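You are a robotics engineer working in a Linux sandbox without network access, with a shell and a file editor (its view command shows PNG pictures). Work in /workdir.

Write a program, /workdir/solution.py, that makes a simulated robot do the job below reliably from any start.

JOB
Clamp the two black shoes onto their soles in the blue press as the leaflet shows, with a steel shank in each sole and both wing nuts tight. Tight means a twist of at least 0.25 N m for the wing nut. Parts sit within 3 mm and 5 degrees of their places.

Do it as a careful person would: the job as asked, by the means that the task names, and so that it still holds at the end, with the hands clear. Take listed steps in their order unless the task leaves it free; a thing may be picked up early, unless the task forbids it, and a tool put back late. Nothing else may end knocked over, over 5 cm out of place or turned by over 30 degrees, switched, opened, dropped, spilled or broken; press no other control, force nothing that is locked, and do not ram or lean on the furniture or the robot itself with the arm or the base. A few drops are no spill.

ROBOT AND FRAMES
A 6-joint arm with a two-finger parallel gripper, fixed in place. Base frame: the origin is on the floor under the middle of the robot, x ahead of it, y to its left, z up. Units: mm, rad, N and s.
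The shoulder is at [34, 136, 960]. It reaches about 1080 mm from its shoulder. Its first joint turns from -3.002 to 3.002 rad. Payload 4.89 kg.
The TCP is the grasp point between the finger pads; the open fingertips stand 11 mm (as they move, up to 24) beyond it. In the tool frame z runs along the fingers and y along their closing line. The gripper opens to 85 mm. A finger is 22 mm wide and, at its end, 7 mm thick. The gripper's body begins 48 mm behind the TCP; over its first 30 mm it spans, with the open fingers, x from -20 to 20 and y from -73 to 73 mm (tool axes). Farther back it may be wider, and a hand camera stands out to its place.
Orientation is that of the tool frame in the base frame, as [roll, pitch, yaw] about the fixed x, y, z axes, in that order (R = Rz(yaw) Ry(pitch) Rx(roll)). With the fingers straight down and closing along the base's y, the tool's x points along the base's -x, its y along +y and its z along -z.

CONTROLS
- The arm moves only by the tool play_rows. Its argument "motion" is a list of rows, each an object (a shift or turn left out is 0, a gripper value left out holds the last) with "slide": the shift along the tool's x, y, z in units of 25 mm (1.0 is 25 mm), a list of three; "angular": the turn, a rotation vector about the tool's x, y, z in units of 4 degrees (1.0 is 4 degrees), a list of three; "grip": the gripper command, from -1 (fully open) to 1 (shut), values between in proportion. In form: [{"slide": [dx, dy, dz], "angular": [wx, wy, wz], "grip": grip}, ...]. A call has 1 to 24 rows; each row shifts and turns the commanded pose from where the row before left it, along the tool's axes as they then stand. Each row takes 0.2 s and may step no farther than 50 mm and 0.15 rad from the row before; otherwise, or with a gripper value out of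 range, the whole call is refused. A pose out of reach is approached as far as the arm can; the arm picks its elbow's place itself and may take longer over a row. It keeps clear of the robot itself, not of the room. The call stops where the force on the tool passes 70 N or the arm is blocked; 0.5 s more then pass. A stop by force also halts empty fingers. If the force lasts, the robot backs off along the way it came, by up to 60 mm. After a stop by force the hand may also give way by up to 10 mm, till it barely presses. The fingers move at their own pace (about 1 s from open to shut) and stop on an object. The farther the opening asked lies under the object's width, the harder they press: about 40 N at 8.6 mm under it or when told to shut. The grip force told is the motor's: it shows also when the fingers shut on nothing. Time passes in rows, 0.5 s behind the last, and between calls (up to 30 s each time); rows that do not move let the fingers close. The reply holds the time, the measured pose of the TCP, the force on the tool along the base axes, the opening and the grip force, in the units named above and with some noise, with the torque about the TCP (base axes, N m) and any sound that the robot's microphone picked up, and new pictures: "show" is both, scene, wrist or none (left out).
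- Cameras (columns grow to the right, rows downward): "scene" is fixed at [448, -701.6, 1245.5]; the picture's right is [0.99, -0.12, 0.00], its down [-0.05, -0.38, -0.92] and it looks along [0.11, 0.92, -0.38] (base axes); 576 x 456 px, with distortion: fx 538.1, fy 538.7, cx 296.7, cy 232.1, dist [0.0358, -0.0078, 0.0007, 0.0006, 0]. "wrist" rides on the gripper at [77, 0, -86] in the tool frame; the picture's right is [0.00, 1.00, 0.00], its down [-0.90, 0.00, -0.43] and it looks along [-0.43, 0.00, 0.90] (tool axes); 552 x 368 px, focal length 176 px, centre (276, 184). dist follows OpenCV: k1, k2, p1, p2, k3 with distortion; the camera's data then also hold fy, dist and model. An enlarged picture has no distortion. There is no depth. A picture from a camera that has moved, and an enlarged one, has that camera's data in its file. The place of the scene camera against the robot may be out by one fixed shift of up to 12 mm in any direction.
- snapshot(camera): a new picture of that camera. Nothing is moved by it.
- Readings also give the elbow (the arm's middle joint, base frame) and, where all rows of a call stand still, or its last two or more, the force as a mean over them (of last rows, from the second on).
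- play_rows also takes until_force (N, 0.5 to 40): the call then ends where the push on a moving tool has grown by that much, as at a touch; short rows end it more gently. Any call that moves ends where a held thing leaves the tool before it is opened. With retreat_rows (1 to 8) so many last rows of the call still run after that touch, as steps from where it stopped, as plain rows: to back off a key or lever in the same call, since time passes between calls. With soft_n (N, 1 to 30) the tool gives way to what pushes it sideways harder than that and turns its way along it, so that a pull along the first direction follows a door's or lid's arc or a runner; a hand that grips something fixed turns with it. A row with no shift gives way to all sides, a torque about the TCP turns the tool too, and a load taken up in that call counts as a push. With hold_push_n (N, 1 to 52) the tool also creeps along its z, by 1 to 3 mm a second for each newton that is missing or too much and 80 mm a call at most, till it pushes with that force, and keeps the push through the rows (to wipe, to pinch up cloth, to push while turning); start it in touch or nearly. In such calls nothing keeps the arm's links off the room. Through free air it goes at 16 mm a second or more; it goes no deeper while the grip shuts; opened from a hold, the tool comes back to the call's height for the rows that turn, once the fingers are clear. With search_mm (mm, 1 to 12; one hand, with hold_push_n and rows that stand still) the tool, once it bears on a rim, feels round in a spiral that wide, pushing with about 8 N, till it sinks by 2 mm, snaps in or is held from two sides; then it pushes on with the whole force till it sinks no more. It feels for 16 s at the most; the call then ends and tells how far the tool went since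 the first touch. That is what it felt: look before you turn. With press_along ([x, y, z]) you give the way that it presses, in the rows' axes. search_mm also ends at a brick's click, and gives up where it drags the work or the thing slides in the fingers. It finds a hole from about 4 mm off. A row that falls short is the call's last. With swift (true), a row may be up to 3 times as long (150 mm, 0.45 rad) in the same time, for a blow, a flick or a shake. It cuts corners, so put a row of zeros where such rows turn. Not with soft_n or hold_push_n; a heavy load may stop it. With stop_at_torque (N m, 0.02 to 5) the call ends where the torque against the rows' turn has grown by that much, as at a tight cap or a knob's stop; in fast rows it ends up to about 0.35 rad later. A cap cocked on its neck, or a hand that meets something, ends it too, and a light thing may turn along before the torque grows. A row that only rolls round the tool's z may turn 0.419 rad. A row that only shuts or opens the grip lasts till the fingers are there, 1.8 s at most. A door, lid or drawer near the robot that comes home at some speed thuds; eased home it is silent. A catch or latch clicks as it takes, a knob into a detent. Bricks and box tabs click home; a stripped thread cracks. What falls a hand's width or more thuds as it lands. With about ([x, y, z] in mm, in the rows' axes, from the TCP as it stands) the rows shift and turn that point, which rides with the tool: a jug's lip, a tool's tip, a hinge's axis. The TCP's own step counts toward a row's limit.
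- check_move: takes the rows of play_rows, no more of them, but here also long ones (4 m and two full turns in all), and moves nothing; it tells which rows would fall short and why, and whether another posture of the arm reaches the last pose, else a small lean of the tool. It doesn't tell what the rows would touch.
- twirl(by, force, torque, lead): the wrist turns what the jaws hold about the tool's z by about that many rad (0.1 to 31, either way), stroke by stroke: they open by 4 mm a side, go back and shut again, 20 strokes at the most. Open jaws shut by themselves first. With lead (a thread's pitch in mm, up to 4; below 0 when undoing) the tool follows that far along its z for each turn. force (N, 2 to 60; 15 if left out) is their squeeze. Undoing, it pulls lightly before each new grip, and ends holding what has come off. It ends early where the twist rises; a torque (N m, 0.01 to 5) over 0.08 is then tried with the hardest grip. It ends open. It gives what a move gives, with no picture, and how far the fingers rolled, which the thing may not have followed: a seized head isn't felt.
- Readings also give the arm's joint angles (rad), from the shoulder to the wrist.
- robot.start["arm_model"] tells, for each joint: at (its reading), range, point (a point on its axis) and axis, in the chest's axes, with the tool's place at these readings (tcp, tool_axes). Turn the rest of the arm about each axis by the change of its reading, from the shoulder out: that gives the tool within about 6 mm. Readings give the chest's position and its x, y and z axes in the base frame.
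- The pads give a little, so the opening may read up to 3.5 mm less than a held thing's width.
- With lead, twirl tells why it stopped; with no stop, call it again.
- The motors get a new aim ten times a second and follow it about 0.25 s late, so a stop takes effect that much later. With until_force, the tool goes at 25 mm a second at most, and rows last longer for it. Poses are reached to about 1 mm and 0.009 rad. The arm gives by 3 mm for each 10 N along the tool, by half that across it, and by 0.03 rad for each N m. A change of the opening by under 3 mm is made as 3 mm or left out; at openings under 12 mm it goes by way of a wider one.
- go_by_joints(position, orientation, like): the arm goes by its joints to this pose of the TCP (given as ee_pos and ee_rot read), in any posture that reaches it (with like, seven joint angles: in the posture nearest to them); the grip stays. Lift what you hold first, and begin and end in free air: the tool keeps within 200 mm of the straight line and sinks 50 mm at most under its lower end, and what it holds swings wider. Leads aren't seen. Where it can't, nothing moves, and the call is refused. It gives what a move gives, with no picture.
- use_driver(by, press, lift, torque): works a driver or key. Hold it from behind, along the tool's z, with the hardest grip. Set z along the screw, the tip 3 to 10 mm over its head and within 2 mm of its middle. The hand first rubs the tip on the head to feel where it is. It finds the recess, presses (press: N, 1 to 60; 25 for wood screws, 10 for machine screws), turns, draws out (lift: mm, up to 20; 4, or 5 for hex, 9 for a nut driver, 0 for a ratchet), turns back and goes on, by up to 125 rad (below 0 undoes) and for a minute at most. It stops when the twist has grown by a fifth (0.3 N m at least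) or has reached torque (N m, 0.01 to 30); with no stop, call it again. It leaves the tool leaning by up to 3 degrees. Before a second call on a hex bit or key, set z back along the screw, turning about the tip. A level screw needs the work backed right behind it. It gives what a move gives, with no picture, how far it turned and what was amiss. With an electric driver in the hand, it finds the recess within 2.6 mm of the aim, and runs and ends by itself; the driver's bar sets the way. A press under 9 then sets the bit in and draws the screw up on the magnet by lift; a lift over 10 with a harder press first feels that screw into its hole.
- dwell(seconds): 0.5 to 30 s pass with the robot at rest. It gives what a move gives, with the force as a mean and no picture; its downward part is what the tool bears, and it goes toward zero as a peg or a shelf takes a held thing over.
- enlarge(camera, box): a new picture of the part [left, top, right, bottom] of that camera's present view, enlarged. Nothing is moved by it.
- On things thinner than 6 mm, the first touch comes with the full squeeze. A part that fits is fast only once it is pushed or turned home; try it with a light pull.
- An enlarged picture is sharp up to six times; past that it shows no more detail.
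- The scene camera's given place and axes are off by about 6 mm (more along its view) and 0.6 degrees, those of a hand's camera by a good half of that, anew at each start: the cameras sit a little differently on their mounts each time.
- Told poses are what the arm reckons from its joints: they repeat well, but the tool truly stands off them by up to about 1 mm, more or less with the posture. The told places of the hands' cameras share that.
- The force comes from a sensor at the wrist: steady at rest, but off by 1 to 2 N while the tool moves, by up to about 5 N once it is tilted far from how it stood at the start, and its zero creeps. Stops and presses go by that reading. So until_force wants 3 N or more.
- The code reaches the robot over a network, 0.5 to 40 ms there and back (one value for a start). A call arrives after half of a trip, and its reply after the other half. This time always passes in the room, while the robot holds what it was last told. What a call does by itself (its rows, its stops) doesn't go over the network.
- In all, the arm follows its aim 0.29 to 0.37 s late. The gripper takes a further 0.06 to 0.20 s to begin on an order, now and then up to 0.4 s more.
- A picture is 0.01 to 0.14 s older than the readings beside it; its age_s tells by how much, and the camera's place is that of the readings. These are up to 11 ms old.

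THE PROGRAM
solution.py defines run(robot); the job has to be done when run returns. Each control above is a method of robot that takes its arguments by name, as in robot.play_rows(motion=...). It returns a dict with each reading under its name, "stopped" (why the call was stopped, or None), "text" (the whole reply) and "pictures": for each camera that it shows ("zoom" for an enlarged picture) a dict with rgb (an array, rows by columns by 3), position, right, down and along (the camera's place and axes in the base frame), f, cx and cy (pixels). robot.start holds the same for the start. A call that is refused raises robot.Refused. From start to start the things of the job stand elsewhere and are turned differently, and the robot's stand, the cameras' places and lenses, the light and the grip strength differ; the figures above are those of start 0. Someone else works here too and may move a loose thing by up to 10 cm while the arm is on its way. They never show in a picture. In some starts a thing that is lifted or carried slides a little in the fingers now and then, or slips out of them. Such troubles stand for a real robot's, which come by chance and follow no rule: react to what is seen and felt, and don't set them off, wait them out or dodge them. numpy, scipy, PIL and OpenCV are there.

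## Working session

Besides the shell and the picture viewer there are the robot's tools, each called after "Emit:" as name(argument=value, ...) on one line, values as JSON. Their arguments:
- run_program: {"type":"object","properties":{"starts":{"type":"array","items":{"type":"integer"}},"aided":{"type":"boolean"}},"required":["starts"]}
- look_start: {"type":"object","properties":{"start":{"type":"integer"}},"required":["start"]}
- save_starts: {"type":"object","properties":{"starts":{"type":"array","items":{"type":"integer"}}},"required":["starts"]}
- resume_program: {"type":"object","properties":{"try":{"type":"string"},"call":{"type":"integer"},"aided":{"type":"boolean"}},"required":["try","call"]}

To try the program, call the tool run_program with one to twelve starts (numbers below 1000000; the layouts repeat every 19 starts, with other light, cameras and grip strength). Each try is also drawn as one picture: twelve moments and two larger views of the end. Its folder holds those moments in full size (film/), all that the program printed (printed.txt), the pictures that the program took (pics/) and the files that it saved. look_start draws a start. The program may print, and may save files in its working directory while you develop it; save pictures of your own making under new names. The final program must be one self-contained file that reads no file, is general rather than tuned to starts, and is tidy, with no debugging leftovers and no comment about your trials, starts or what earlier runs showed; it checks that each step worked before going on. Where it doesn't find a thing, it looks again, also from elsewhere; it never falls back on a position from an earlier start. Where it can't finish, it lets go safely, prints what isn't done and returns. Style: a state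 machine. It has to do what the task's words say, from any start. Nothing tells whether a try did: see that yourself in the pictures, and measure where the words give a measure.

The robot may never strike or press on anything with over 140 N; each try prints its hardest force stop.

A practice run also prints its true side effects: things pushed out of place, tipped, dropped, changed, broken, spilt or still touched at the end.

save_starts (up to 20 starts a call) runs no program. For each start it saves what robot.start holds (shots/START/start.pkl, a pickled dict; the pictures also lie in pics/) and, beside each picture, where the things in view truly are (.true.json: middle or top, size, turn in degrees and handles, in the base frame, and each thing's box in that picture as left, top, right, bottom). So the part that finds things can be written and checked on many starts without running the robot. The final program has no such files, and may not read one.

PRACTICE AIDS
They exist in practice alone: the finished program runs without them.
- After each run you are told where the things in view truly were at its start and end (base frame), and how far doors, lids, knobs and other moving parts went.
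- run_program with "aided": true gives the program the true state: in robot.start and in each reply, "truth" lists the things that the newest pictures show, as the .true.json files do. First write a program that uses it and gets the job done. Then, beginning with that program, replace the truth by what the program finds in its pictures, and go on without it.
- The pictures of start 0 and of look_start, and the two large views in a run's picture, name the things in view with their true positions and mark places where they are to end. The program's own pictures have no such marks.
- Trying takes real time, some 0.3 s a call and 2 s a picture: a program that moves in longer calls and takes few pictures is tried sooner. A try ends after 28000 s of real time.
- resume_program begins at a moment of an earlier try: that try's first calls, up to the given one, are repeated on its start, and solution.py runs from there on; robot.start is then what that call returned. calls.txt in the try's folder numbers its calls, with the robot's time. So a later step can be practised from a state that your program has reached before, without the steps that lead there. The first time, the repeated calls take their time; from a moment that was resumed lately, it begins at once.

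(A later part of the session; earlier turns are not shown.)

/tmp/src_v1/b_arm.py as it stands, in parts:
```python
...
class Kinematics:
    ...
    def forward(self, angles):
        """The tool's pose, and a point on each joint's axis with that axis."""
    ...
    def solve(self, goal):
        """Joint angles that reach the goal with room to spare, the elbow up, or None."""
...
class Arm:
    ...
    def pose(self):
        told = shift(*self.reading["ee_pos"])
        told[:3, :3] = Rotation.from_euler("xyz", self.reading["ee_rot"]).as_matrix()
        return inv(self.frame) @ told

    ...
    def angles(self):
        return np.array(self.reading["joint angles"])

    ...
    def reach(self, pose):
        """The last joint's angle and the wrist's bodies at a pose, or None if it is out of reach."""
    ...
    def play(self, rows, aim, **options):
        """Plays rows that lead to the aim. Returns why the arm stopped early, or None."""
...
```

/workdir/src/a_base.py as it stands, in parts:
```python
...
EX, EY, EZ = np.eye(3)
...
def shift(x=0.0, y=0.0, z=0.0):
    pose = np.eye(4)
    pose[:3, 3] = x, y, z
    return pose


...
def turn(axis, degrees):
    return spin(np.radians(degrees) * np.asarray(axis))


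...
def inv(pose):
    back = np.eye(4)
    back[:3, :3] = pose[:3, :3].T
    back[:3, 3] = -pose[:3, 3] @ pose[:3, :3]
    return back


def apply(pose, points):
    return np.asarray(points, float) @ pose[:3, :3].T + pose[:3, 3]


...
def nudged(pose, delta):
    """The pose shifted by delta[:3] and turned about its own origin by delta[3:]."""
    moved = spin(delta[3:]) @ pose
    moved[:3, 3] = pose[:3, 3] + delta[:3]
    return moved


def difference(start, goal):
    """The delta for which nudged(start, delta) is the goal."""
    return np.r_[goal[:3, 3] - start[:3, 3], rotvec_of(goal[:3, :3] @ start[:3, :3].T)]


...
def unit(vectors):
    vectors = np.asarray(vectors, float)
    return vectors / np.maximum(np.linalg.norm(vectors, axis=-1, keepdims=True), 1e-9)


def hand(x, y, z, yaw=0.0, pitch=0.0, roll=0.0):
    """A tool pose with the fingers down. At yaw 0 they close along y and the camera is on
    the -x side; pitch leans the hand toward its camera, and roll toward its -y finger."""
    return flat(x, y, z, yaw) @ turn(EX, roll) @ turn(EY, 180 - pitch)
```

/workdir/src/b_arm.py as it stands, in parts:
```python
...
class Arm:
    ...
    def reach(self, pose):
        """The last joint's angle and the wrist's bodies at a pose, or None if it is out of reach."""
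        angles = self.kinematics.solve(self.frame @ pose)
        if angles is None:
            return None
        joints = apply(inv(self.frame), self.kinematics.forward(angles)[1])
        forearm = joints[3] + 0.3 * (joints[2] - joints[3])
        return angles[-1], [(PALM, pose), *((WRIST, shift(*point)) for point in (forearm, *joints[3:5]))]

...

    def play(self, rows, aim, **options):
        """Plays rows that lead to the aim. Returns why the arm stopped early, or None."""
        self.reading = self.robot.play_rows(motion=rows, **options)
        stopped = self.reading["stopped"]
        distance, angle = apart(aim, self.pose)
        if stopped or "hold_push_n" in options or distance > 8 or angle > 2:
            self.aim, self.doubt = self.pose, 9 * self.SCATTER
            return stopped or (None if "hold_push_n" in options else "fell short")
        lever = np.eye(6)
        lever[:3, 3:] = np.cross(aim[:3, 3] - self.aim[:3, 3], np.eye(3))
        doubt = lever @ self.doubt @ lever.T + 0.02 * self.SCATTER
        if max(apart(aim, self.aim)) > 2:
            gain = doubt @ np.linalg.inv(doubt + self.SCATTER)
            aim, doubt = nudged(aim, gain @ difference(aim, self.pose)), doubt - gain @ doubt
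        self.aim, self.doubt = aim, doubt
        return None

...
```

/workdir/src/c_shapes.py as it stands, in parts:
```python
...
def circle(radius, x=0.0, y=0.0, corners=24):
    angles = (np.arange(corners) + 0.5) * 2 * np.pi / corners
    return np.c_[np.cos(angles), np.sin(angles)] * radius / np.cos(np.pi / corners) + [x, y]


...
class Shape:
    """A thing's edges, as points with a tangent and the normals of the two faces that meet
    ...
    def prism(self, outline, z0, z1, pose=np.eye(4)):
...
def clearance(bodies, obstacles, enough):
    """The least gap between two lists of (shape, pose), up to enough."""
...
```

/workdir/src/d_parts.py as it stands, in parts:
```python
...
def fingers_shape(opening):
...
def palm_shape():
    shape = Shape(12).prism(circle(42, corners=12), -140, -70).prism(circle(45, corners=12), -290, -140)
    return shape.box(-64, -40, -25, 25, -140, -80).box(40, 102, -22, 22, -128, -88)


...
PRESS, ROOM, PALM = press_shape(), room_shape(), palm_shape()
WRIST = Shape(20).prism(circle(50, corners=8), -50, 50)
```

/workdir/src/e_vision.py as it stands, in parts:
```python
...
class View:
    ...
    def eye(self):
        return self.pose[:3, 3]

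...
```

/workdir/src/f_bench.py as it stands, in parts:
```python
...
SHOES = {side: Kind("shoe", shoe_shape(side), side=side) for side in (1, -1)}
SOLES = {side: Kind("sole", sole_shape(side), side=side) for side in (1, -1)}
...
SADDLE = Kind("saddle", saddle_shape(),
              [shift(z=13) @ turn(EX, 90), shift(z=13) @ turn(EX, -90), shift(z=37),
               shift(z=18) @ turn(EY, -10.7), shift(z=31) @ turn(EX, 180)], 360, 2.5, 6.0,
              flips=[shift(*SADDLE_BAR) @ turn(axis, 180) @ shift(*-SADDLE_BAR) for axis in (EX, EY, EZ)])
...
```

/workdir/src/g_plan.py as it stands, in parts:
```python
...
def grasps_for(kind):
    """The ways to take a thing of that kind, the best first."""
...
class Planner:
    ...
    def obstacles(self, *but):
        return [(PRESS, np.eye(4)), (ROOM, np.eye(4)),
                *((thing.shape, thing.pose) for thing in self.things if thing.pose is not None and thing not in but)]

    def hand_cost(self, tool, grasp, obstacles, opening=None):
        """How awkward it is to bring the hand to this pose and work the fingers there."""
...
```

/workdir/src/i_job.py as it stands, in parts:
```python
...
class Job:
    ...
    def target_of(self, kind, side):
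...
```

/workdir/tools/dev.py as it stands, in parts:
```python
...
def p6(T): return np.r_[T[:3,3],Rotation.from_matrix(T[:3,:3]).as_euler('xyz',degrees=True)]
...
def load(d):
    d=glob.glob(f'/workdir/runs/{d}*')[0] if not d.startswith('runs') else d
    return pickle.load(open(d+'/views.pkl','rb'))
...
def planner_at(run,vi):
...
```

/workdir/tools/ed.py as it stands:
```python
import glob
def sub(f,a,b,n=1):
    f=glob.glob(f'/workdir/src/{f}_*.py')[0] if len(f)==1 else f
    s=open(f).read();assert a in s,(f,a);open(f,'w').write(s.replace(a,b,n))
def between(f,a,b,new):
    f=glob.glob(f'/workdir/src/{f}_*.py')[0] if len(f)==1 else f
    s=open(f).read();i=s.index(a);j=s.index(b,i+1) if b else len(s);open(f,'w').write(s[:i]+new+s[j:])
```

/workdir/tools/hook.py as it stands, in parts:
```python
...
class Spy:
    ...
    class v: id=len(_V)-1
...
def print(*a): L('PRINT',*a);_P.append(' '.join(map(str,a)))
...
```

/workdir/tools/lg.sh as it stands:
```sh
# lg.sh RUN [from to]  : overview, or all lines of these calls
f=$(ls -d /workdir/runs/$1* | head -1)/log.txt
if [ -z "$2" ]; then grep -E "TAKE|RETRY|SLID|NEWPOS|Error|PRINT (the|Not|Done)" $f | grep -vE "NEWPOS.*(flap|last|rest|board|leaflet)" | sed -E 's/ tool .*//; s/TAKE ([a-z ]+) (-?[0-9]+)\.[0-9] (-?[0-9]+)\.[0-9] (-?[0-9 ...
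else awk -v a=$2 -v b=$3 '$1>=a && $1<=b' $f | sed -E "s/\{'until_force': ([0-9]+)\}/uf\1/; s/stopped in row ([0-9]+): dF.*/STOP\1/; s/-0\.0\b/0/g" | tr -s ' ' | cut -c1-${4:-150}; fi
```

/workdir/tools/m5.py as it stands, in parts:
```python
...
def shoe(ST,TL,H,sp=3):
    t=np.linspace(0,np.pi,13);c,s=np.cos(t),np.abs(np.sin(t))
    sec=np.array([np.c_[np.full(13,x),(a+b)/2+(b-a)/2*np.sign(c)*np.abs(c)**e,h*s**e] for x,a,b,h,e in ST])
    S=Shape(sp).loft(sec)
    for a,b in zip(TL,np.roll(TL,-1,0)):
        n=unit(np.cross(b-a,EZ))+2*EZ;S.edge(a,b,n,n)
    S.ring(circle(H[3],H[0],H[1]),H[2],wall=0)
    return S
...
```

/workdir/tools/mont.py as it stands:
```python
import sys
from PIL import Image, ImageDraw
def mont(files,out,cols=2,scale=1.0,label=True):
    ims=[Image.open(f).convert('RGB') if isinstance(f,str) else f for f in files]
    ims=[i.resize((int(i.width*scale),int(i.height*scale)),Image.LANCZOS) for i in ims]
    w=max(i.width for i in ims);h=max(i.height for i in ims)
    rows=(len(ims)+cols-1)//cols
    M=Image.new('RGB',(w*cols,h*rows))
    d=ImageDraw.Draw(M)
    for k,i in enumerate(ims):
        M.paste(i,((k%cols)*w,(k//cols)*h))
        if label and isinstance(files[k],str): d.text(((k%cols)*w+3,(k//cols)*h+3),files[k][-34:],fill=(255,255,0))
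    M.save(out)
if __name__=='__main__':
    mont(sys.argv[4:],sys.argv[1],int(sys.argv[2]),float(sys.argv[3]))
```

```bash
cd /workdir && bash tools/lg.sh 026_start105 304 400 150 | grep -E "TAKE|SLID|held|ff [1-9][0-9]|settle" | head -40; echo; bash tools/lg.sh 026_start100 | cut -c1-1500
```

```text
304 #82 settle saddle v [65] 80.7 280.5 11.9 90.0 0 0 s=0.76 | err [ 0. 0.1 -0.2] -0.1 tilt 90
304 TAKE shoe 83.7 -363.6 0.2 -0.2 0.1 -0.1 tool 35.8 -364.8 33.8 -0.2 0.1 -4.1 w 53 cpu 87
307 #84 settle shoe v [66] 83.5 -363.5 0.2 0.0 0.0 0 s=0.68 | err [-0.3 0.2 0.6] -0.1 tilt 0
311 #85 settle shoe v [67] 83.4 -363.5 0.3 0 0.0 -0.1 s=0.68 | err [-0.3 0.1 0.8] -0.1 tilt 0
314 #86 settle shoe v [68] 83.4 -363.5 0.2 0.0 0 -0.1 s=0.63 | err [-0.3 0.1 0.6] -0.1 tilt 0
315 play 35.9 -364.7 34.1 -0.4 0.0 -4.1 w 49.5 ff 29.0 F [-0.3 -0. 1.6] M [-0.11, 0.09, 0.02] 
318 #87 SLID 0.57 15.1 [-0.7 -0.2 1.9 0.2 9.4 0.8] shoe v [69] 80.3 -362.4 20.7 0.9 9.4 -0.2 s=0.29 | err [-0.1 0.6 1.6] -0.2 tilt 10
322 #88 SLID 0.52 20.7 [-0.4 -1.9 0.8 0.9 8.0 2.1] shoe v [70] -3.8 -52.8 57.2 0.0 8.1 -1.8 s=0.33 | err [-0.8 -2.6 6.2] -1.8 tilt 12
325 play uf10 36.2 -364.9 34.8 -0.2 0.3 -4.2 w 49.5 ff 28.6 F [-0.4 -0.3 0.8] M [0.08, -0.06, -0.01] 
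335 #90 settle shoe v [72] 81.0 -360.3 35.8 -0.2 19.1 1.4 s=0.20 | err [ 9.5 3.8 34.1] 2.4 tilt 0
342 TAKE shoe 84.3 -362.9 -0.4 0.2 0 -0.4 tool 36.3 -364.1 33.2 0.2 0.0 -4.4 w 53 cpu 94
345 #93 settle shoe v [75] 83.9 -363.0 0.3 0.0 0.0 -0.4 s=0.67 | err [0.1 0.6 0.7] 0.6 tilt 0
349 #94 settle shoe v [76] 83.7 -363.1 0.3 0.0 0 -0.4 s=0.65 | err [-0. 0.5 0.7] 0.6 tilt 0
352 #95 settle shoe v [77] 83.6 -363.2 0.3 0.0 0 -0.4 s=0.63 | err [-0.1 0.4 0.7] 0.5 tilt 0
353 play 35.7 -364.3 33.7 -0.1 0.0 -4.1 w 49.5 ff 28.6 F [-0.1 -0.1 0.6] M [0.01, -0.11, 0] 
356 #96 SLID 0.56 16.1 [-0.7 -0.7 2.0 0.5 9.5 3.1] shoe v [78] 80.5 -362.2 20.5 0.7 9.6 -0.4 s=0.38 | err [0.1 0.9 1.4] 0.6 tilt 10
357 play 7.0 -261.4 178.6 0.1 -3.2 -4.1 w 3.5 ff 1.5 F [-0.3 0.6 0.1] M [-0.08, -0.04, 0.01] stopped in row 9: the held thing left the tool; the comma
357 RETRY the arm stopped: stopped in row 9: the held thing left the tool; the commanded pose is now the measured one
357 PRINT PLACE: the arm stopped: stopped in row 9: the held thing left the tool; the c
366 TAKE shoe 49.5 -322.5 -1.1 -0.4 0.1 10.4 tool 44.7 -325.9 35.2 -0.4 28.1 9.7 w 53 cpu 98
369 #99 settle shoe v [81] 49.7 -322.1 -0.2 0.0 0 10.2 s=0.68 | err [ 0.5 -0.2 0.2] 0.1 tilt 0
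373 #100 settle shoe v [82] 49.6 -322.0 -0.5 0.0 0 10.3 s=0.70 | err [ 0.4 -0.1 -0.1] 0.2 tilt 0
376 #101 settle shoe v [83] 49.5 -322.1 -0.2 0.0 0 10.3 s=0.70 | err [ 0.3 -0.1 0.2] 0.2 tilt 0
377 play 44.6 -325.6 36.4 -0.1 27.8 9.8 w 55.2 ff 28.7 F [-0.3 -1.9 -0.3] M [0.31, -0.04, -0.1] 
380 #102 held 0.78 0.4 [0.2 0.0 0.0 -0.1 -0.5 0] shoe v [84] 49.7 -321.3 28.9 0 0.0 10.2 s=0.75 | err [-0.2 -0.1 -0.7] 0.2 tilt 0
383 #103 held 0.80 0.4 [0.2 0.0 -0.2 0.0 -0.4 0] shoe v [85] -1.0 -49.8 65.3 0.1 0.1 0.2 s=0.79 | err [-0.4 0.5 -0.3] 0.1 tilt 0
384 play uf10 -6.5 -52.8 78.4 0.0 27.9 -0.2 w 55.2 ff 28.4 F [-0.8 -2.1 -3.2] M [0.24, -0.06, -0.14] 
389 #104 held 0.81 0.4 [0.2 0 -0.2 0.0 -0.4 0.0] shoe v [86] -1.2 -50.3 38.1 0 0.0 0.1 s=0.79 | err [ 0.1 -0.6 -0.5] 0.1 tilt 0
390 play uf7 -5.9 -52.5 64.7 -0.1 27.7 -0.3 w 55.2 ff 28.6 F [-0.3 -1.8 -2.9] M [0.21, -0.05, -0.12] STOP7
399 #106 settle shoe v [88] -0.6 -50.0 28.9 0.0 0 0.3 s=0.65 | err [-0. 0.4 0.3] 0.2 tilt 0
399 TAKE saddle 80.7 280.5 11.9 90.0 0 0 tool 94.7 257.4 29.4 0.0 0 0 w 15.8 cpu 101

 40 TAKE sole 63 257 1; 45 NEWPOS left gum cup sole [154.1 275.7 6.5] 0 0; 50 RETRY the sole is not where it should be; 59 TAKE sole 153 275 2; 96 TAKE sole 63 -257 0;130 TAKE shank -99 390 18;173 TAKE shank -30 52 26;185 RETRY the fingers missed the shank;204 TAKE shank -121 -285 19;246 TAKE shoe 64 364 0;260 #75 SLID 0.65 14.7 [-0.4 -0.2 2.1 0.1 10.0 -0.4] shoe s=0.39 | err [ 0.6 -0.6 1. ] -0.1 tilt 10;264 #76 SLID 0.55 23.3 [-0.9 1.1 1.3 -0.5 11.3 -0.8] shoe s=0.28 | err [0. 0.4 2.8] 0.8 tilt 12;264 RETRY the shoe has swung round in the fingers;277 RETRY the shoe is not where it should be;284 TAKE shoe 64 364 -0;301 #85 SLID 0.67 2.5 [0.2 -0.1 0.3 0.2 1.5 -0.3] shoe s=0.55 | err [-0.1 -0.4 -0.1] 0.1 tilt 1;307 #86 SLID 0.65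 4.2 [-0.4 0.1 0.6 0.0 2.9 -0.4] shoe s=0.49 | err [ 0.1 -0.7 1.1] -0.3 tilt 3;318 #87 SLID 0.61 4.5 [-0.2 0.1 0.6 -0.1 2.9 -0.6] shoe s=0.49 | err [ 0. -0.8 1.2] 0.1 tilt 3;340 TAKE shoe 84 -366 0;379 TAKE saddle 122 470 17;415 TAKE saddle 25 -442 37;453 TAKE saddle 48 -484 11;490 TAKE saddle 34 -448 36;510 #138 SLID 0.83 0.9 [0.6 0.0 -0.2 -0.0 -1.0 -0.1] saddle s=0.72 | err [ 0.5 -0.8 -1.5] 0.3 tilt 0;526 TAKE beam -14 172 10;559 TAKE washer -100 306 19;594 TAKE washer -120 -369 20;625 TAKE wing nut 68 -176 0;662 NEWPOS wing nut [-19.8 117.3 157.6] -67 0;675 RETRY the wing nut does not take the thread;684 TAKE wing nut -19 116 145;696 RETRY the arm stopped: stopped in row 4: the held thing left the tool;697 RETRY the wing nut has slipped out of the fin
```

```bash
cd /workdir && cat > /tmp/a.py <<'E'
exec(open('/workdir/tools/dev.py').read())
for run,call,side in (('026_start100',246,1),('026_start105',304,-1),('026_start99',172,1)):
    V,F=load(run)
    vi=max(i for i,v in enumerate(V) if v['call']<=call+3)
    j=planner_at(run,vi);pl=j.planner;a=j.arm
    sole=[t for t in j.things if t.kind is SOLES[side]][0];shoe=[t for t in j.things if t.kind is SHOES[side]][0]
    j.placed[SOLES[side],side]=sole;tg=j.target_of(shoe.kind,side);obs=pl.obstacles(shoe)
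    print(run,p6(sole.pose),p6(shoe.pose))
    for g in grasps_for(shoe.kind):
        if g.cost<40:
            T=tg.poses[0]@g.pose
            print('  ',round(g.cost,1),p6(g.pose@turn(EY,180)).round(),round(pl.hand_cost(shoe.pose@g.pose,g,obs),1),round(pl.hand_cost(T,g,obs),1),[round(clearance([(fingers_shape(g.opening),T@shift(z=-b))],obs[:1],20),1) for b in (0,4,25,50)])
E
python3 /tmp/a.py
```

```text
026_start100 [-0.06 49.22 22.55  0.    0.    0.03] [ 64.19 364.43   0.14   0.71   0.09   0.14]
   0.0 [-15.   3.  34.   0.  -0.   1.] 0.2 inf [np.float64(-16.4), np.float64(-15.5), np.float64(-12.0), np.float64(-7.6)]
   1.8 [-10.   3.  36.   0.  14.   0.] inf inf [np.float64(-7.6), np.float64(-7.6), np.float64(-1.1), np.float64(3.8)]
   3.5 [-5.  3. 36. -0. 28.  0.] inf 6.0 [np.float64(3.3), np.float64(4.0), np.float64(9.0), np.float64(15.7)]
   7.0 [-22.   3.  34.   0.  -0.   2.] 0.2 inf [np.float64(-16.5), np.float64(-15.5), np.float64(-12.2), np.float64(-7.8)]
   8.8 [-17.   3.  36.  -0.  14.   2.] inf inf [np.float64(-12.9), np.float64(-12.5), np.float64(-6.2), np.float64(-3.3)]
   10.5 [-12.   3.  36.  -0.  28.   2.] inf inf [np.float64(-3.1), np.float64(-2.7), np.float64(2.7), np.float64(11.7)]
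   15.8 [-20.   3.  36.   0. -14.   0.] 1.1 inf [np.float64(-12.9), np.float64(-12.5), np.float64(-5.9), np.float64(-3.0)]
   19.0 [-34.   3.  34.   0.  -0.   3.] 0.2 inf [np.float64(-11.1), np.float64(-11.1), np.float64(-6.8), np.float64(-5.7)]
   20.8 [-29.   3.  36.   0.  14.   3.] 1.1 inf [np.float64(-17.7), np.float64(-16.7), np.float64(-12.3), np.float64(-8.1)]
   22.5 [-24.   3.  36.  -0.  28.   3.] inf inf [np.float64(-11.8), np.float64(-11.6), np.float64(-4.1), np.float64(6.0)]
   22.8 [-27.   2.  36.   0. -14.   2.] 1.1 inf [np.float64(-7.4), np.float64(-7.4), np.float64(-0.9), np.float64(4.1)]
   31.5 [-25.   3.  36.   0. -28.   0.] 2.1 inf [np.float64(-2.8), np.float64(-2.1), np.float64(3.0), np.float64(12.1)]
   33.0 [-48.   1.  34.   0.  -0.   4.] 0.2 11.1 [np.float64(2.7), np.float64(2.7), np.float64(2.7), np.float64(8.3)]
   34.8 [-39.   2.  36.   0. -14.   3.] 1.1 8.9 [np.float64(3.3), np.float64(3.2), np.float64(5.1), np.float64(14.3)]
   34.8 [-43.   2.  36.  -0.  14.   4.] 1.1 inf [np.float64(-13.7), np.float64(-13.7), np.float64(-13.0), np.float64(-9.0)]
   36.5 [-38.   2.  36.  -0.  28.   4.] inf inf [np.float64(-17.2), np.float64(-17.1), np.float64(-10.0), np.float64(-4.6)]
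   38.5 [-32.   2.  36.   0. -28.   2.] 2.1 6.0 [np.float64(3.8), np.float64(4.0), np.float64(9.2), np.float64(15.8)]
026_start105 [ -1.03 -50.05  22.18  -0.     0.     0.26] [  83.7  -363.56    0.18   -0.17    0.1    -0.12]
   0.0 [-15.  -3.  34.  -0.  -0.  -1.] 0.3 inf [np.float64(-17.3), np.float64(-16.4), np.float64(-12.9), np.float64(-8.6)]
   1.8 [-10.  -3.  36.   0.  14.  -0.] 1.2 inf [np.float64(-8.5), np.float64(-8.2), np.float64(-2.2), np.float64(3.2)]
   3.5 [-5. -3. 36.  0. 28. -0.] inf 6.1 [np.float64(3.3), np.float64(4.0), np.float64(8.5), np.float64(15.1)]
   7.0 [-22.  -3.  34.  -0.  -0.  -2.] 0.3 inf [np.float64(-17.2), np.float64(-16.5), np.float64(-13.1), np.float64(-8.7)]
   8.8 [-17.  -3.  36.   0.  14.  -2.] 1.2 inf [np.float64(-13.5), np.float64(-13.5), np.float64(-6.9), np.float64(-3.7)]
   10.5 [-12.  -3.  36.   0.  28.  -2.] inf inf [np.float64(-3.7), np.float64(-3.6), np.float64(2.2), np.float64(10.8)]
   15.8 [-20.  -3.  36.   0. -14.  -0.] 1.3 inf [np.float64(-12.4), np.float64(-12.2), np.float64(-5.9), np.float64(-2.8)]
   19.0 [-34.  -3.  34.   0.  -0.  -3.] 0.3 inf [np.float64(-11.2), np.float64(-11.1), np.float64(-6.2), np.float64(-5.9)]
   20.8 [-29.  -3.  36.   0.  14.  -3.] 1.2 inf [np.float64(-18.4), np.float64(-17.7), np.float64(-13.2), np.float64(-9.1)]
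   22.5 [-24.  -3.  36.   0.  28.  -3.] 3.0 inf [np.float64(-12.4), np.float64(-12.2), np.float64(-4.5), np.float64(5.5)]
   22.8 [-27.  -2.  36.  -0. -14.  -2.] 1.2 inf [np.float64(-8.2), np.float64(-7.3), np.float64(-1.0), np.float64(4.7)]
   31.5 [-25.  -3.  36.  -0. -28.  -0.] 2.2 inf [np.float64(-2.2), np.float64(-2.2), np.float64(3.1), np.float64(11.4)]
   33.0 [-48.  -1.  34.  -0.  -0.  -4.] 0.3 7.7 [np.float64(3.2), np.float64(3.2), np.float64(3.2), np.float64(8.9)]
   34.8 [-39.  -2.  36.   0. -14.  -3.] 1.2 5.6 [np.float64(3.9), np.float64(3.9), np.float64(5.6), np.float64(14.3)]
   34.8 [-43.  -2.  36.   0.  14.  -4.] 1.2 inf [np.float64(-13.5), np.float64(-13.1), np.float64(-13.9), np.float64(-10.0)]
   36.5 [-38.  -2.  36.   0.  28.  -4.] 5.0 inf [np.float64(-18.2), np.float64(-17.6), np.float64(-10.5), np.float64(-5.1)]
   38.5 [-32.  -2.  36.   0. -28.  -2.] 2.2 5.8 [np.float64(4.4), np.float64(4.1), np.float64(9.2), np.float64(16.3)]
026_start99 [-0.37 49.42 22.94  0.    0.   -0.41] [ 59.7  365.25   0.41   0.6    0.21  -1.85]
   0.0 [-15.   3.  34.   0.  -0.   1.] 0.2 inf [np.float64(-16.8), np.float64(-15.8), np.float64(-12.3), np.float64(-8.0)]
   1.8 [-10.   3.  36.   0.  14.   0.] 1.1 inf [np.float64(-7.9), np.float64(-7.4), np.float64(-1.2), np.float64(4.0)]
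   3.5 [-5.  3. 36. -0. 28.  0.] 2.0 6.1 [np.float64(3.6), np.float64(4.0), np.float64(9.0), np.float64(15.8)]
   7.0 [-22.   3.  34.   0.  -0.   2.] 0.2 inf [np.float64(-16.8), np.float64(-15.9), np.float64(-12.5), np.float64(-8.1)]
   8.8 [-17.   3.  36.  -0.  14.   2.] 1.1 inf [np.float64(-12.7), np.float64(-12.7), np.float64(-6.2), np.float64(-2.9)]
   10.5 [-12.   3.  36.  -0.  28.   2.] 5.3 inf [np.float64(-2.9), np.float64(-2.9), np.float64(2.7), np.float64(11.5)]
   15.8 [-20.   3.  36.   0. -14.   0.] 1.1 inf [np.float64(-13.0), np.float64(-12.6), np.float64(-6.2), np.float64(-3.1)]
   19.0 [-34.   3.  34.   0.  -0.   3.] 0.2 inf [np.float64(-11.5), np.float64(-11.2), np.float64(-7.0), np.float64(-6.1)]
   20.8 [-29.   3.  36.   0.  14.   3.] 1.1 inf [np.float64(-17.6), np.float64(-17.0), np.float64(-12.6), np.float64(-8.4)]
   22.5 [-24.   3.  36.  -0.  28.   3.] 9.3 inf [np.float64(-11.7), np.float64(-11.5), np.float64(-4.1), np.float64(6.2)]
   22.8 [-27.   2.  36.   0. -14.   2.] 1.1 inf [np.float64(-7.8), np.float64(-7.6), np.float64(-1.3), np.float64(3.9)]
   31.5 [-25.   3.  36.   0. -28.   0.] 2.1 inf [np.float64(-3.0), np.float64(-2.5), np.float64(2.8), np.float64(11.7)]
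   33.0 [-48.   1.  34.   0.  -0.   4.] 0.2 12.7 [np.float64(2.5), np.float64(2.5), np.float64(2.5), np.float64(8.1)]
   34.8 [-39.   2.  36.   0. -14.   3.] 1.1 10.3 [np.float64(3.1), np.float64(3.0), np.float64(5.0), np.float64(13.9)]
   34.8 [-43.   2.  36.  -0.  14.   4.] 1.1 inf [np.float64(-13.8), np.float64(-13.8), np.float64(-13.3), np.float64(-9.4)]
   36.5 [-38.   2.  36.  -0.  28.   4.] 2.0 inf [np.float64(-17.5), np.float64(-16.9), np.float64(-10.0), np.float64(-4.4)]
   38.5 [-32.   2.  36.   0. -28.   2.] 2.1 inf [np.float64(3.6), np.float64(4.0), np.float64(9.0), np.float64(15.6)]
```

```bash
cd /workdir && cat tools/sv.py; python3 tools/sv.py 026_start97 2 520 105 106 120 121
```

```text
# sv.py RUN cols width items..   item: N (fit number), vN (plain view), N:V (fit N drawn in view V), aV (all things in view V)
exec(open('/workdir/tools/dev.py').read())
V,F=load(sys.argv[1]);cols=int(sys.argv[2]);w=int(sys.argv[3]);ims=[]
for a in sys.argv[4:]:
    if a[0]=='v': vi=int(a[1:]);it=[]
    elif a[0]=='a': vi=int(a[1:]);it=[(k.shape,T) for k,T in zip(ON_BENCH,V[vi]['things']) if T is not None]
    else:
        n,si,T,ids=F[int(a.split(':')[0])];vi=int(a.split(':')[1]) if ':' in a else ids[-1];it=[(ON_BENCH[si].shape if si>=0 else PRESS,T)]
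    im=overlay(mkview(V[vi]),it,w/552,crop=False);cv2.putText(im,a,(3,12),0,.45,(255,255,0));ims.append(im)
show(ims,cols)
```

View /workdir/v/a.png

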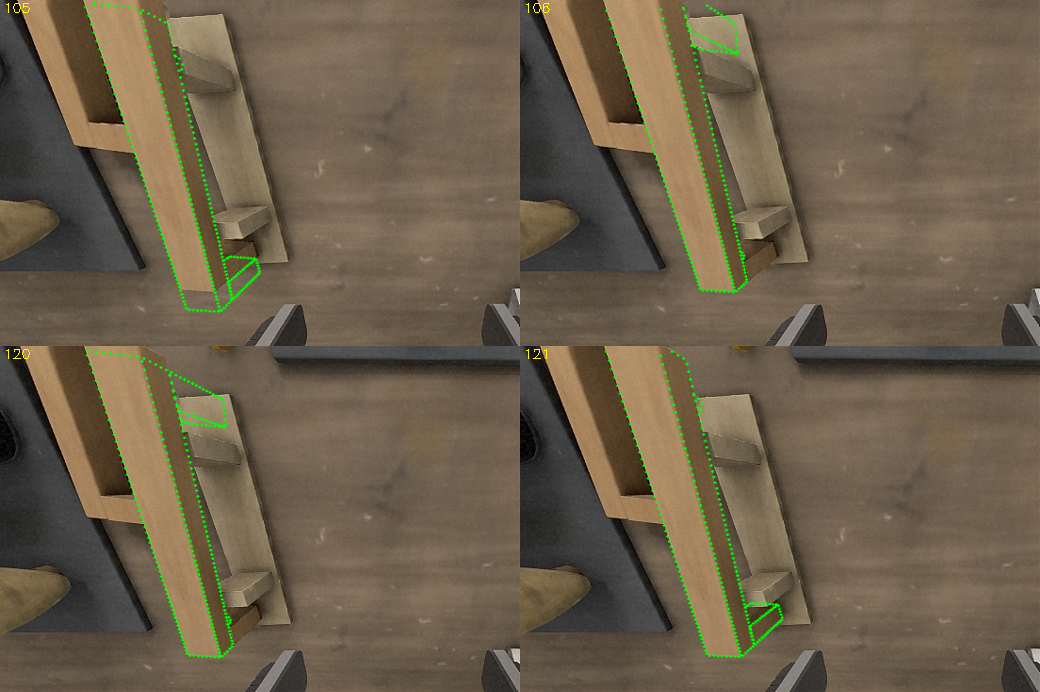

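```bash
cd /workdir && cat src/c_shapes.py | sed -n 1,152p | grep -vE '^\s*$' | cut -c1-140 | sed -n 20,130p; cat > /tmp/a.py <<'E'
exec(open('/workdir/tools/dev.py').read())
from scipy.spatial import Delaunay
def stable(P,com):
    H=ConvexHull(P);out=[]
    for eq in H.equations:
        n=eq[:3];on=P[np.abs(P@n+eq[3])<0.35]
        u=unit(np.cross(n,[.3,.5,.8]));v=np.cross(n,u);Q=np.c_[on@u,on@v];c=np.array([com@u,com@v])
        try: h=ConvexHull(Q)
        except Exception: continue
        m=-(h.equations[:,:2]@c+h.equations[:,2]).max()
        if m>0.3 and not any(n@o[0]>.995 for o in out): out.append((n,m,-(com@n+eq[3]),-eq[3]))
    for n,m,h,z in out: print('  up',(-n).round(2),'tilt',np.degrees(np.arccos(-n[2])).round(),'margin',round(m,1),'com h',round(h,1),'origin z',round(z,1))
wing=np.array([[9.8, 2.6], [18.8, 5.5], [22.6, 18.2], [21.7, 21.3], [12.8, 21.3], [9.7, 11.4]])
P=[[*p,z] for p in circle(10.15,corners=8) for z in (0,11.2)]+[[s*x,y,z] for x,z in wing for s in (1,-1) for y in (-2.05,2.05)]
print(circle(10.15,corners=8)[:2]);print('nut');stable(np.array(P),np.array([0,0,8.2]))
print('shoe');stable(SHOES[1].shape.points,np.array([-14,1,27.]))
print('saddle');stable(SADDLE.shape.points,np.array([15,0,16.5]))
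E
python3 /tmp/a.py
```

```text
        self.creased = np.zeros(0, bool)
        self.solids = []
        self.tints, self.skin = (), np.zeros((0, 3))
    @property
    def points(self):
        return self.edges[:, 0]
    def bounds(self):
        return np.array([self.points.min(axis=0), self.points.max(axis=0)])
    def ball(self):
        middle = self.bounds.mean(axis=0)
        return middle, np.linalg.norm(self.points - middle, axis=1).max()
    def painted(self, skin, *tints):
        """Sets the thing's colours, and points at which they show."""
        self.skin, self.tints = np.array(skin, float), tints
        return self
    def edge(self, a, b, face, other_face, creased=True, pose=np.eye(4)):
        points = apply(pose, along(a, b, self.spacing))
        vectors = unit([b - a, face, other_face]) @ pose[:3, :3].T
        rows = np.concatenate([points[:, None], np.tile(vectors, (len(points), 1, 1))], axis=1)
        self.edges = np.concatenate([self.edges, rows])
        self.creased = np.r_[self.creased, [creased] * len(points)]
    def ring(self, outline, z, face=EZ, wall=1.0, pose=np.eye(4)):
        """A closed edge, anticlockwise; with wall=0 it shows only from the side of its face."""
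        corners = np.c_[outline, np.broadcast_to(z, len(outline))]
        for a, b in zip(corners, np.roll(corners, -1, axis=0)):
            side = wall * unit(np.cross(b - a, EZ)) + (1 - wall) * face
            self.edge(a, b, face, side, pose=pose)
        return self
    def fill(self, outline, z0, z1, pose=np.eye(4)):
        corners = np.c_[outline, np.zeros(len(outline))]
        normals = np.r_[unit(np.cross(np.roll(corners, -1, axis=0) - corners, EZ)), [EZ, -EZ]]
        anchors = apply(pose, np.r_[corners, [EZ * z1, EZ * z0]])
        normals = normals @ pose[:3, :3].T
        self.solids.append(np.c_[normals, -np.sum(normals * anchors, axis=1)])
        return self
    def prism(self, outline, z0, z1, pose=np.eye(4)):
        self.ring(outline, z1, EZ, pose=pose).ring(outline, z0, -EZ, pose=pose)
        corners = np.c_[outline, np.zeros(len(outline))]
        walls = unit(np.cross(np.roll(corners, -1, axis=0) - corners, EZ))
        if z1 - z0 > 1.5 * self.spacing:
            for corner, wall, previous in zip(corners, walls, np.roll(walls, 1, axis=0)):
                self.edge(corner + EZ * z0, corner + EZ * z1, wall, previous, wall @ previous < 0.5, pose)
        return self.fill(outline, z0, z1, pose)
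    def box(self, x0, x1, y0, y1, z0, z1):
        return self.prism(rectangle(x0, x1, y0, y1), z0, z1)
    def loft(self, sections):
        """A smooth skin over a row of arches."""
        faces = unit(np.cross(sections[1:, :-1] - sections[:-1, 1:], sections[:-1, :-1] - sections[1:, 1:]))
        faces = np.pad(faces, ((1, 1), (1, 1), (0, 0)))
        faces[0], faces[-1], faces[:, 0], faces[:, -1] = -EX, EX, -EZ, -EZ
        for i, j in np.ndindex(sections.shape[:2]):
            if i + 1 < len(sections):
                self.edge(sections[i, j], sections[i + 1, j], faces[i + 1, j], faces[i + 1, j + 1], False)
            if j + 1 < sections.shape[1]:
                self.edge(sections[i, j], sections[i, j + 1], faces[i, j + 1], faces[i + 1, j + 1], False)
        for arch, face in ((sections[0], -EX), (sections[-1], EX)):
            self.edge(arch[0], arch[-1], face, -EZ, False)
        for pair in zip(sections[:, ::2], sections[1:, ::2]):
            self.solids.append(ConvexHull(np.concatenate(pair)).equations + [0, 0, 0, 1])
        return self
    def narrowed(self, share):
        """The shape with its edges squeezed along y."""
        narrow = copy.copy(self)
        narrow.edges = self.edges * [1, share, 1]
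        return narrow
    def distance(self, points):
        """A lower bound of the points' distance from the solids; negative inside."""
        nearest = np.full(len(points), np.inf)
        for planes in self.solids:
            nearest = np.minimum(nearest, (points @ planes[:, :3].T + planes[:, 3]).max(axis=1))
        return nearest
    def hides(self, eye, points, margin=-0.3):
        """Which of the points the solids, grown by the margin, hide from the eye."""
        hidden = np.zeros(len(points), bool)
        for planes in self.solids:
            outside = planes[:, :3] @ eye + planes[:, 3] - margin
            slope = (points - eye) @ planes[:, :3].T + 1e-9
            crossing = -outside / slope
            enter = np.where(slope < 0, crossing, 0).max(axis=1)
            leave = np.where(slope > 0, crossing, 1).min(axis=1)
            hidden |= np.maximum(enter, 0) < np.minimum(leave, 1)
        return hidden
    def seen_from(self, eye):
        """The edges that show from the eye, and which of them are outlines."""
        facing = np.einsum("nij,nj->ni", self.edges[:, 2:], eye - self.points) > 0
        outline = facing[:, 0] != facing[:, 1]
        shown = np.flatnonzero(outline | (facing[:, 0] & self.creased))
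        shown = shown[~self.hides(eye, self.points[shown])]
        return self.edges[shown], outline[shown]
def clearance(bodies, obstacles, enough):
    """The least gap between two lists of (shape, pose), up to enough."""
    least = enough
    for (body, body_pose), (obstacle, obstacle_pose) in itertools.product(bodies, obstacles):
        relative = inv(obstacle_pose) @ body_pose
        span = np.linalg.norm(apply(relative, body.ball[0]) - obstacle.ball[0])
        if span > body.ball[1] + obstacle.ball[1] + least:
            continue
        for solid, points in ((obstacle, apply(relative, body.points)),
                              (body, apply(inv(relative), obstacle.points))):
            near = np.all((points > solid.bounds[0] - enough) & (points < solid.bounds[1] + enough), axis=1)
            if near.any():
                least = min(least, solid.distance(points[near]).min())
    return least
[[10.15  4.2 ]
 [ 4.2  10.15]]
nut
  up [0. 1. 0.] tilt 90.0 margin 3.0 com h 10.1 origin z 10.1
  up [ 0.   -0.78 -0.63] tilt 129.0 margin 4.0 com h 9.8 origin z 14.9
  up [ 0. -1.  0.] tilt 90.0 margin 3.0 com h 10.2 origin z 10.2
  up [-0. -0.  1.] tilt 0.0 margin 10.2 com h 8.2 origin z 0.0
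  up [-0. -0. -1.] tilt 180.0 margin 2.1 com h 13.1 origin z 21.3
  up [-0.    0.78 -0.63] tilt 129.0 margin 4.0 com h 9.8 origin z 14.9
shoe
  up [ 0.07  0.95 -0.3 ] tilt 107.0 margin 0.6 com h 30.5 origin z 38.6
  up [-0.03  0.83 -0.55] tilt 124.0 margin 3.3 com h 30.1 origin z 43.8
  up [ 0.07 -0.95 -0.3 ] tilt 108.0 margin 2.3 com h 28.1 origin z 38.2
  up [ 0.02  0.89 -0.46] tilt 117.0 margin 3.4 com h 30.2 origin z 42.0
  up [ 0.97  0.06 -0.23] tilt 103.0 margin 0.4 com h 93.0 origin z 112.8
  up [-0.37 -0.19 -0.91] tilt 156.0 margin 0.4 com h 40.9 origin z 60.6
  up [-0.37 -0.07 -0.93] tilt 158.0 margin 1.4 com h 41.2 origin z 61.0
  up [0.96 0.   0.27] tilt 74.0 margin 0.4 com h 98.6 origin z 104.8
  up [ 0. -0.  1.] tilt 0.0 margin 31.5 com h 27.0 origin z 0.0
saddle
  up [0.19 0.02 0.98] tilt 11.0 margin 4.3 com h 33.9 origin z 14.9
  up [ 0.  0. -1.] tilt 180.0 margin 11.9 com h 14.5 origin z 31.0
  up [-1.  0.  0.] tilt 90.0 margin 11.9 com h 68.8 origin z 83.8
  up [-0. -1.  0.] tilt 90.0 margin 14.5 com h 11.9 origin z 11.9
  up [-0.  1. -0.] tilt 90.0 margin 14.5 com h 11.9 origin z 11.9
  up [ 1. -0. -0.] tilt 90.0 margin 1.3 com h 98.8 origin z 83.8
```

```bash
cd /workdir && cp -r src src_026 && cat > /tmp/e.py <<'E'
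exec(open('/workdir/tools/ed.py').read())
# ---- arm
between('b','        joints = apply(inv(self.frame), self.kinematics.forward(angles)[1])','    def play(','''        elbow, *wrist = apply(inv(self.frame), self.kinematics.forward(angles)[1][2:])
        links = [pointing(start, end) for start, end in ((wrist[0], elbow), wrist[:2], wrist[1:])]
        return angles[-1], [(PALM, pose), *((LINK, link) for link in links)]

    def set_frame(self, frame):
        self.frame, self.aim = frame, inv(frame) @ self.frame @ self.aim

''')
sub('b','''the wrist's bodies at a pose''','''the hand's and wrist's bodies at a pose''')
sub('b','''            aim, doubt = nudged(aim, gain @ difference(aim, self.pose)), doubt - gain @ doubt
        self.aim, self.doubt = aim, doubt
''','''            aim, doubt = nudged(aim, gain @ difference(aim, self.pose)), doubt - gain @ doubt
        self.aim, self.doubt = aim, doubt + self.SCATTER * (distance > 1.8)
''')
sub('a','''def hand(x, y''','''def pointing(start, end):
    """A pose at the start whose z points to the end."""
    return shift(*start) @ turn(unit(unit(end - start) + EZ), 180)


def hand(x, y''')
sub('d','circle(45, corners=12), -290, -140','circle(45, corners=12), -320, -140')
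sub('d','WRIST = Shape(20).prism(circle(50, corners=8), -50, 50)','LINK = Shape(20).prism(circle(46, corners=12), -62, 110)')
E
python3 /tmp/e.py; cat > /tmp/a.py <<'E'
exec(open('/workdir/tools/dev.py').read())
j=planner_at('026_start98',87);pl=j.planner;a=j.arm
obs=pl.obstacles()
for T in (hand(102.7,-408.7,55.1,-89.8,55.2),hand(112.2,-398.9,68.5,-90.6,54.8),a.aim):
    q=a.kinematics.solve(a.frame@T);r=a.reach(T)
    print('   ',[(p6(p)[:3].round(),round(clearance([(s,p)],obs,50),1)) for s,p in r[1]])
print(apply(inv(a.frame@T),a.kinematics.forward(q)[1]))
for s in (95,97,99,100,101,102,103,104,105,108):
    V,F=load(f'026_start{s}');j=planner_at(f'026_start{s}',8);a=j.arm;out=[]
    for v in V:
        r=a.reach(v['tool'])
        if r: out.append((round(clearance(r[1][1:],[(ROOM,np.eye(4)),(PRESS,np.eye(4))],99)),p6(v['tool']@turn(EY,180)).round().tolist()))
    print(s,sorted(out)[:2])
E
python3 /tmp/a.py
```

```text
    [(array([ 103., -409.,   55.]), np.float64(27.1)), (array([ -34., -271.,  130.]), np.float64(42.7)), (array([ -34., -271.,  130.]), np.float64(20.3)), (array([  38., -166.,  130.]), np.float64(-1.2))]
    [(array([ 112., -399.,   68.]), np.float64(21.6)), (array([ -22., -264.,  148.]), 50), (array([ -22., -264.,  148.]), np.float64(27.1)), (array([  47., -158.,  148.]), np.float64(-1.6))]
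    [(array([ 113., -370.,   90.]), np.float64(21.2)), (array([ -22., -240.,  171.]), 50), (array([ -22., -240.,  171.]), np.float64(11.5)), (array([  43., -131.,  171.]), np.float64(-0.8))]
[[ 113.87 -582.23 -395.07]
 [ 182.54 -511.6  -491.79]
 [-207.49 -306.48 -431.89]
 [   8.35 -134.82 -153.28]
 [  71.5   -69.87 -242.22]
 [  -0.2    -0.1  -142.19]]
95 [(7, [132.0, 370.0, 59.0, 0.0, 28.0, 3.0]), (10, [120.0, 370.0, 36.0, 0.0, 28.0, 3.0])]
97 [(12, [-0.0, -180.0, 25.0, -0.0, 0.0, -23.0]), (17, [-1.0, -180.0, 34.0, -1.0, 1.0, -23.0])]
99 [(22, [48.0, -445.0, 84.0, -45.0, -0.0, -0.0]), (39, [48.0, -445.0, 111.0, -45.0, -0.0, 0.0])]
100 [(28, [69.0, -176.0, 25.0, 0.0, -0.0, 30.0]), (29, [102.0, 276.0, 23.0, -0.0, -12.0, 4.0])]
101 [(16, [22.0, 260.0, 24.0, 0.0, -24.0, 3.0]), (22, [140.0, -294.0, 98.0, 0.0, 28.0, 6.0])]
102 [(46, [23.0, 260.0, 24.0, -0.0, -24.0, 3.0]), (52, [23.0, 279.0, 38.0, 0.0, -28.0, 3.0])]
103 [(24, [52.0, -442.0, 87.0, -45.0, 1.0, -2.0]), (26, [52.0, -443.0, 86.0, -45.0, 1.0, -2.0])]
104 [(14, [23.0, 176.0, 27.0, -0.0, 0.0, -180.0]), (17, [40.0, 263.0, 24.0, -0.0, -24.0, 5.0])]
105 [(13, [-0.0, -180.0, 23.0, -0.0, -0.0, -23.0]), (26, [-50.0, 415.0, 67.0, -0.0, -49.0, 91.0])]
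108 [(32, [-42.0, -195.0, 26.0, -0.0, 0.0, -44.0]), (36, [-50.0, 421.0, 68.0, -0.0, -52.0, 90.0])]
```

```bash
cd /workdir && cat > /tmp/e.py <<'E'
exec(open('/workdir/tools/ed.py').read())
between('b','        elbow, *wrist = apply','        return angles[-1], [(PALM','''        elbow, first, second = apply(inv(self.frame), self.kinematics.forward(angles)[1][2:5])
        third = apply(pose, EZ * apply(inv(pose), second))
        links = [pointing(first, elbow), pointing(first, second), pointing(second, third)]
''')
E
python3 /tmp/e.py; python3 /tmp/a.py | grep -v '^ \[\|^\[\['
```

```text
    [(array([ 103., -409.,   55.]), np.float64(27.1)), (array([ -34., -271.,  130.]), np.float64(42.7)), (array([ -34., -271.,  130.]), np.float64(20.3)), (array([  38., -166.,  130.]), np.float64(-4.4))]
    [(array([ 112., -399.,   68.]), np.float64(21.6)), (array([ -22., -264.,  148.]), 50), (array([ -22., -264.,  148.]), np.float64(27.1)), (array([  47., -158.,  148.]), np.float64(-3.1))]
    [(array([ 113., -370.,   90.]), np.float64(21.2)), (array([ -22., -240.,  171.]), 50), (array([ -22., -240.,  171.]), np.float64(11.5)), (array([  43., -131.,  171.]), np.float64(-6.0))]
95 [(7, [132.0, 370.0, 59.0, 0.0, 28.0, 3.0]), (10, [120.0, 370.0, 36.0, 0.0, 28.0, 3.0])]
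97 [(19, [-76.0, 472.0, 103.0, 0.0, 7.0, 95.0]), (28, [19.0, 259.0, 24.0, 0.0, -24.0, 3.0])]
99 [(20, [48.0, -445.0, 84.0, -45.0, -0.0, -0.0]), (21, [48.0, -395.0, 127.0, -45.0, -0.0, -0.0])]
100 [(29, [102.0, 276.0, 23.0, -0.0, -12.0, 4.0]), (35, [22.0, 260.0, 24.0, 0.0, -24.0, 3.0])]
101 [(16, [22.0, 260.0, 24.0, 0.0, -24.0, 3.0]), (21, [119.0, -296.0, 59.0, -0.0, 28.0, 5.0])]
102 [(46, [23.0, 260.0, 24.0, -0.0, -24.0, 3.0]), (52, [23.0, 279.0, 38.0, 0.0, -28.0, 3.0])]
103 [(24, [52.0, -442.0, 87.0, -45.0, 1.0, -2.0]), (25, [54.0, -392.0, 127.0, -45.0, 1.0, -2.0])]
104 [(17, [40.0, 263.0, 24.0, -0.0, -24.0, 5.0]), (25, [73.0, 366.0, 59.0, 0.0, 28.0, 0.0])]
105 [(26, [-50.0, 415.0, 67.0, -0.0, -49.0, 91.0]), (33, [25.0, 267.0, 33.0, -1.0, 2.0, 94.0])]
108 [(36, [-50.0, 421.0, 68.0, -0.0, -52.0, 90.0]), (40, [-44.0, 484.0, 109.0, 0.0, -2.0, 91.0])]
```

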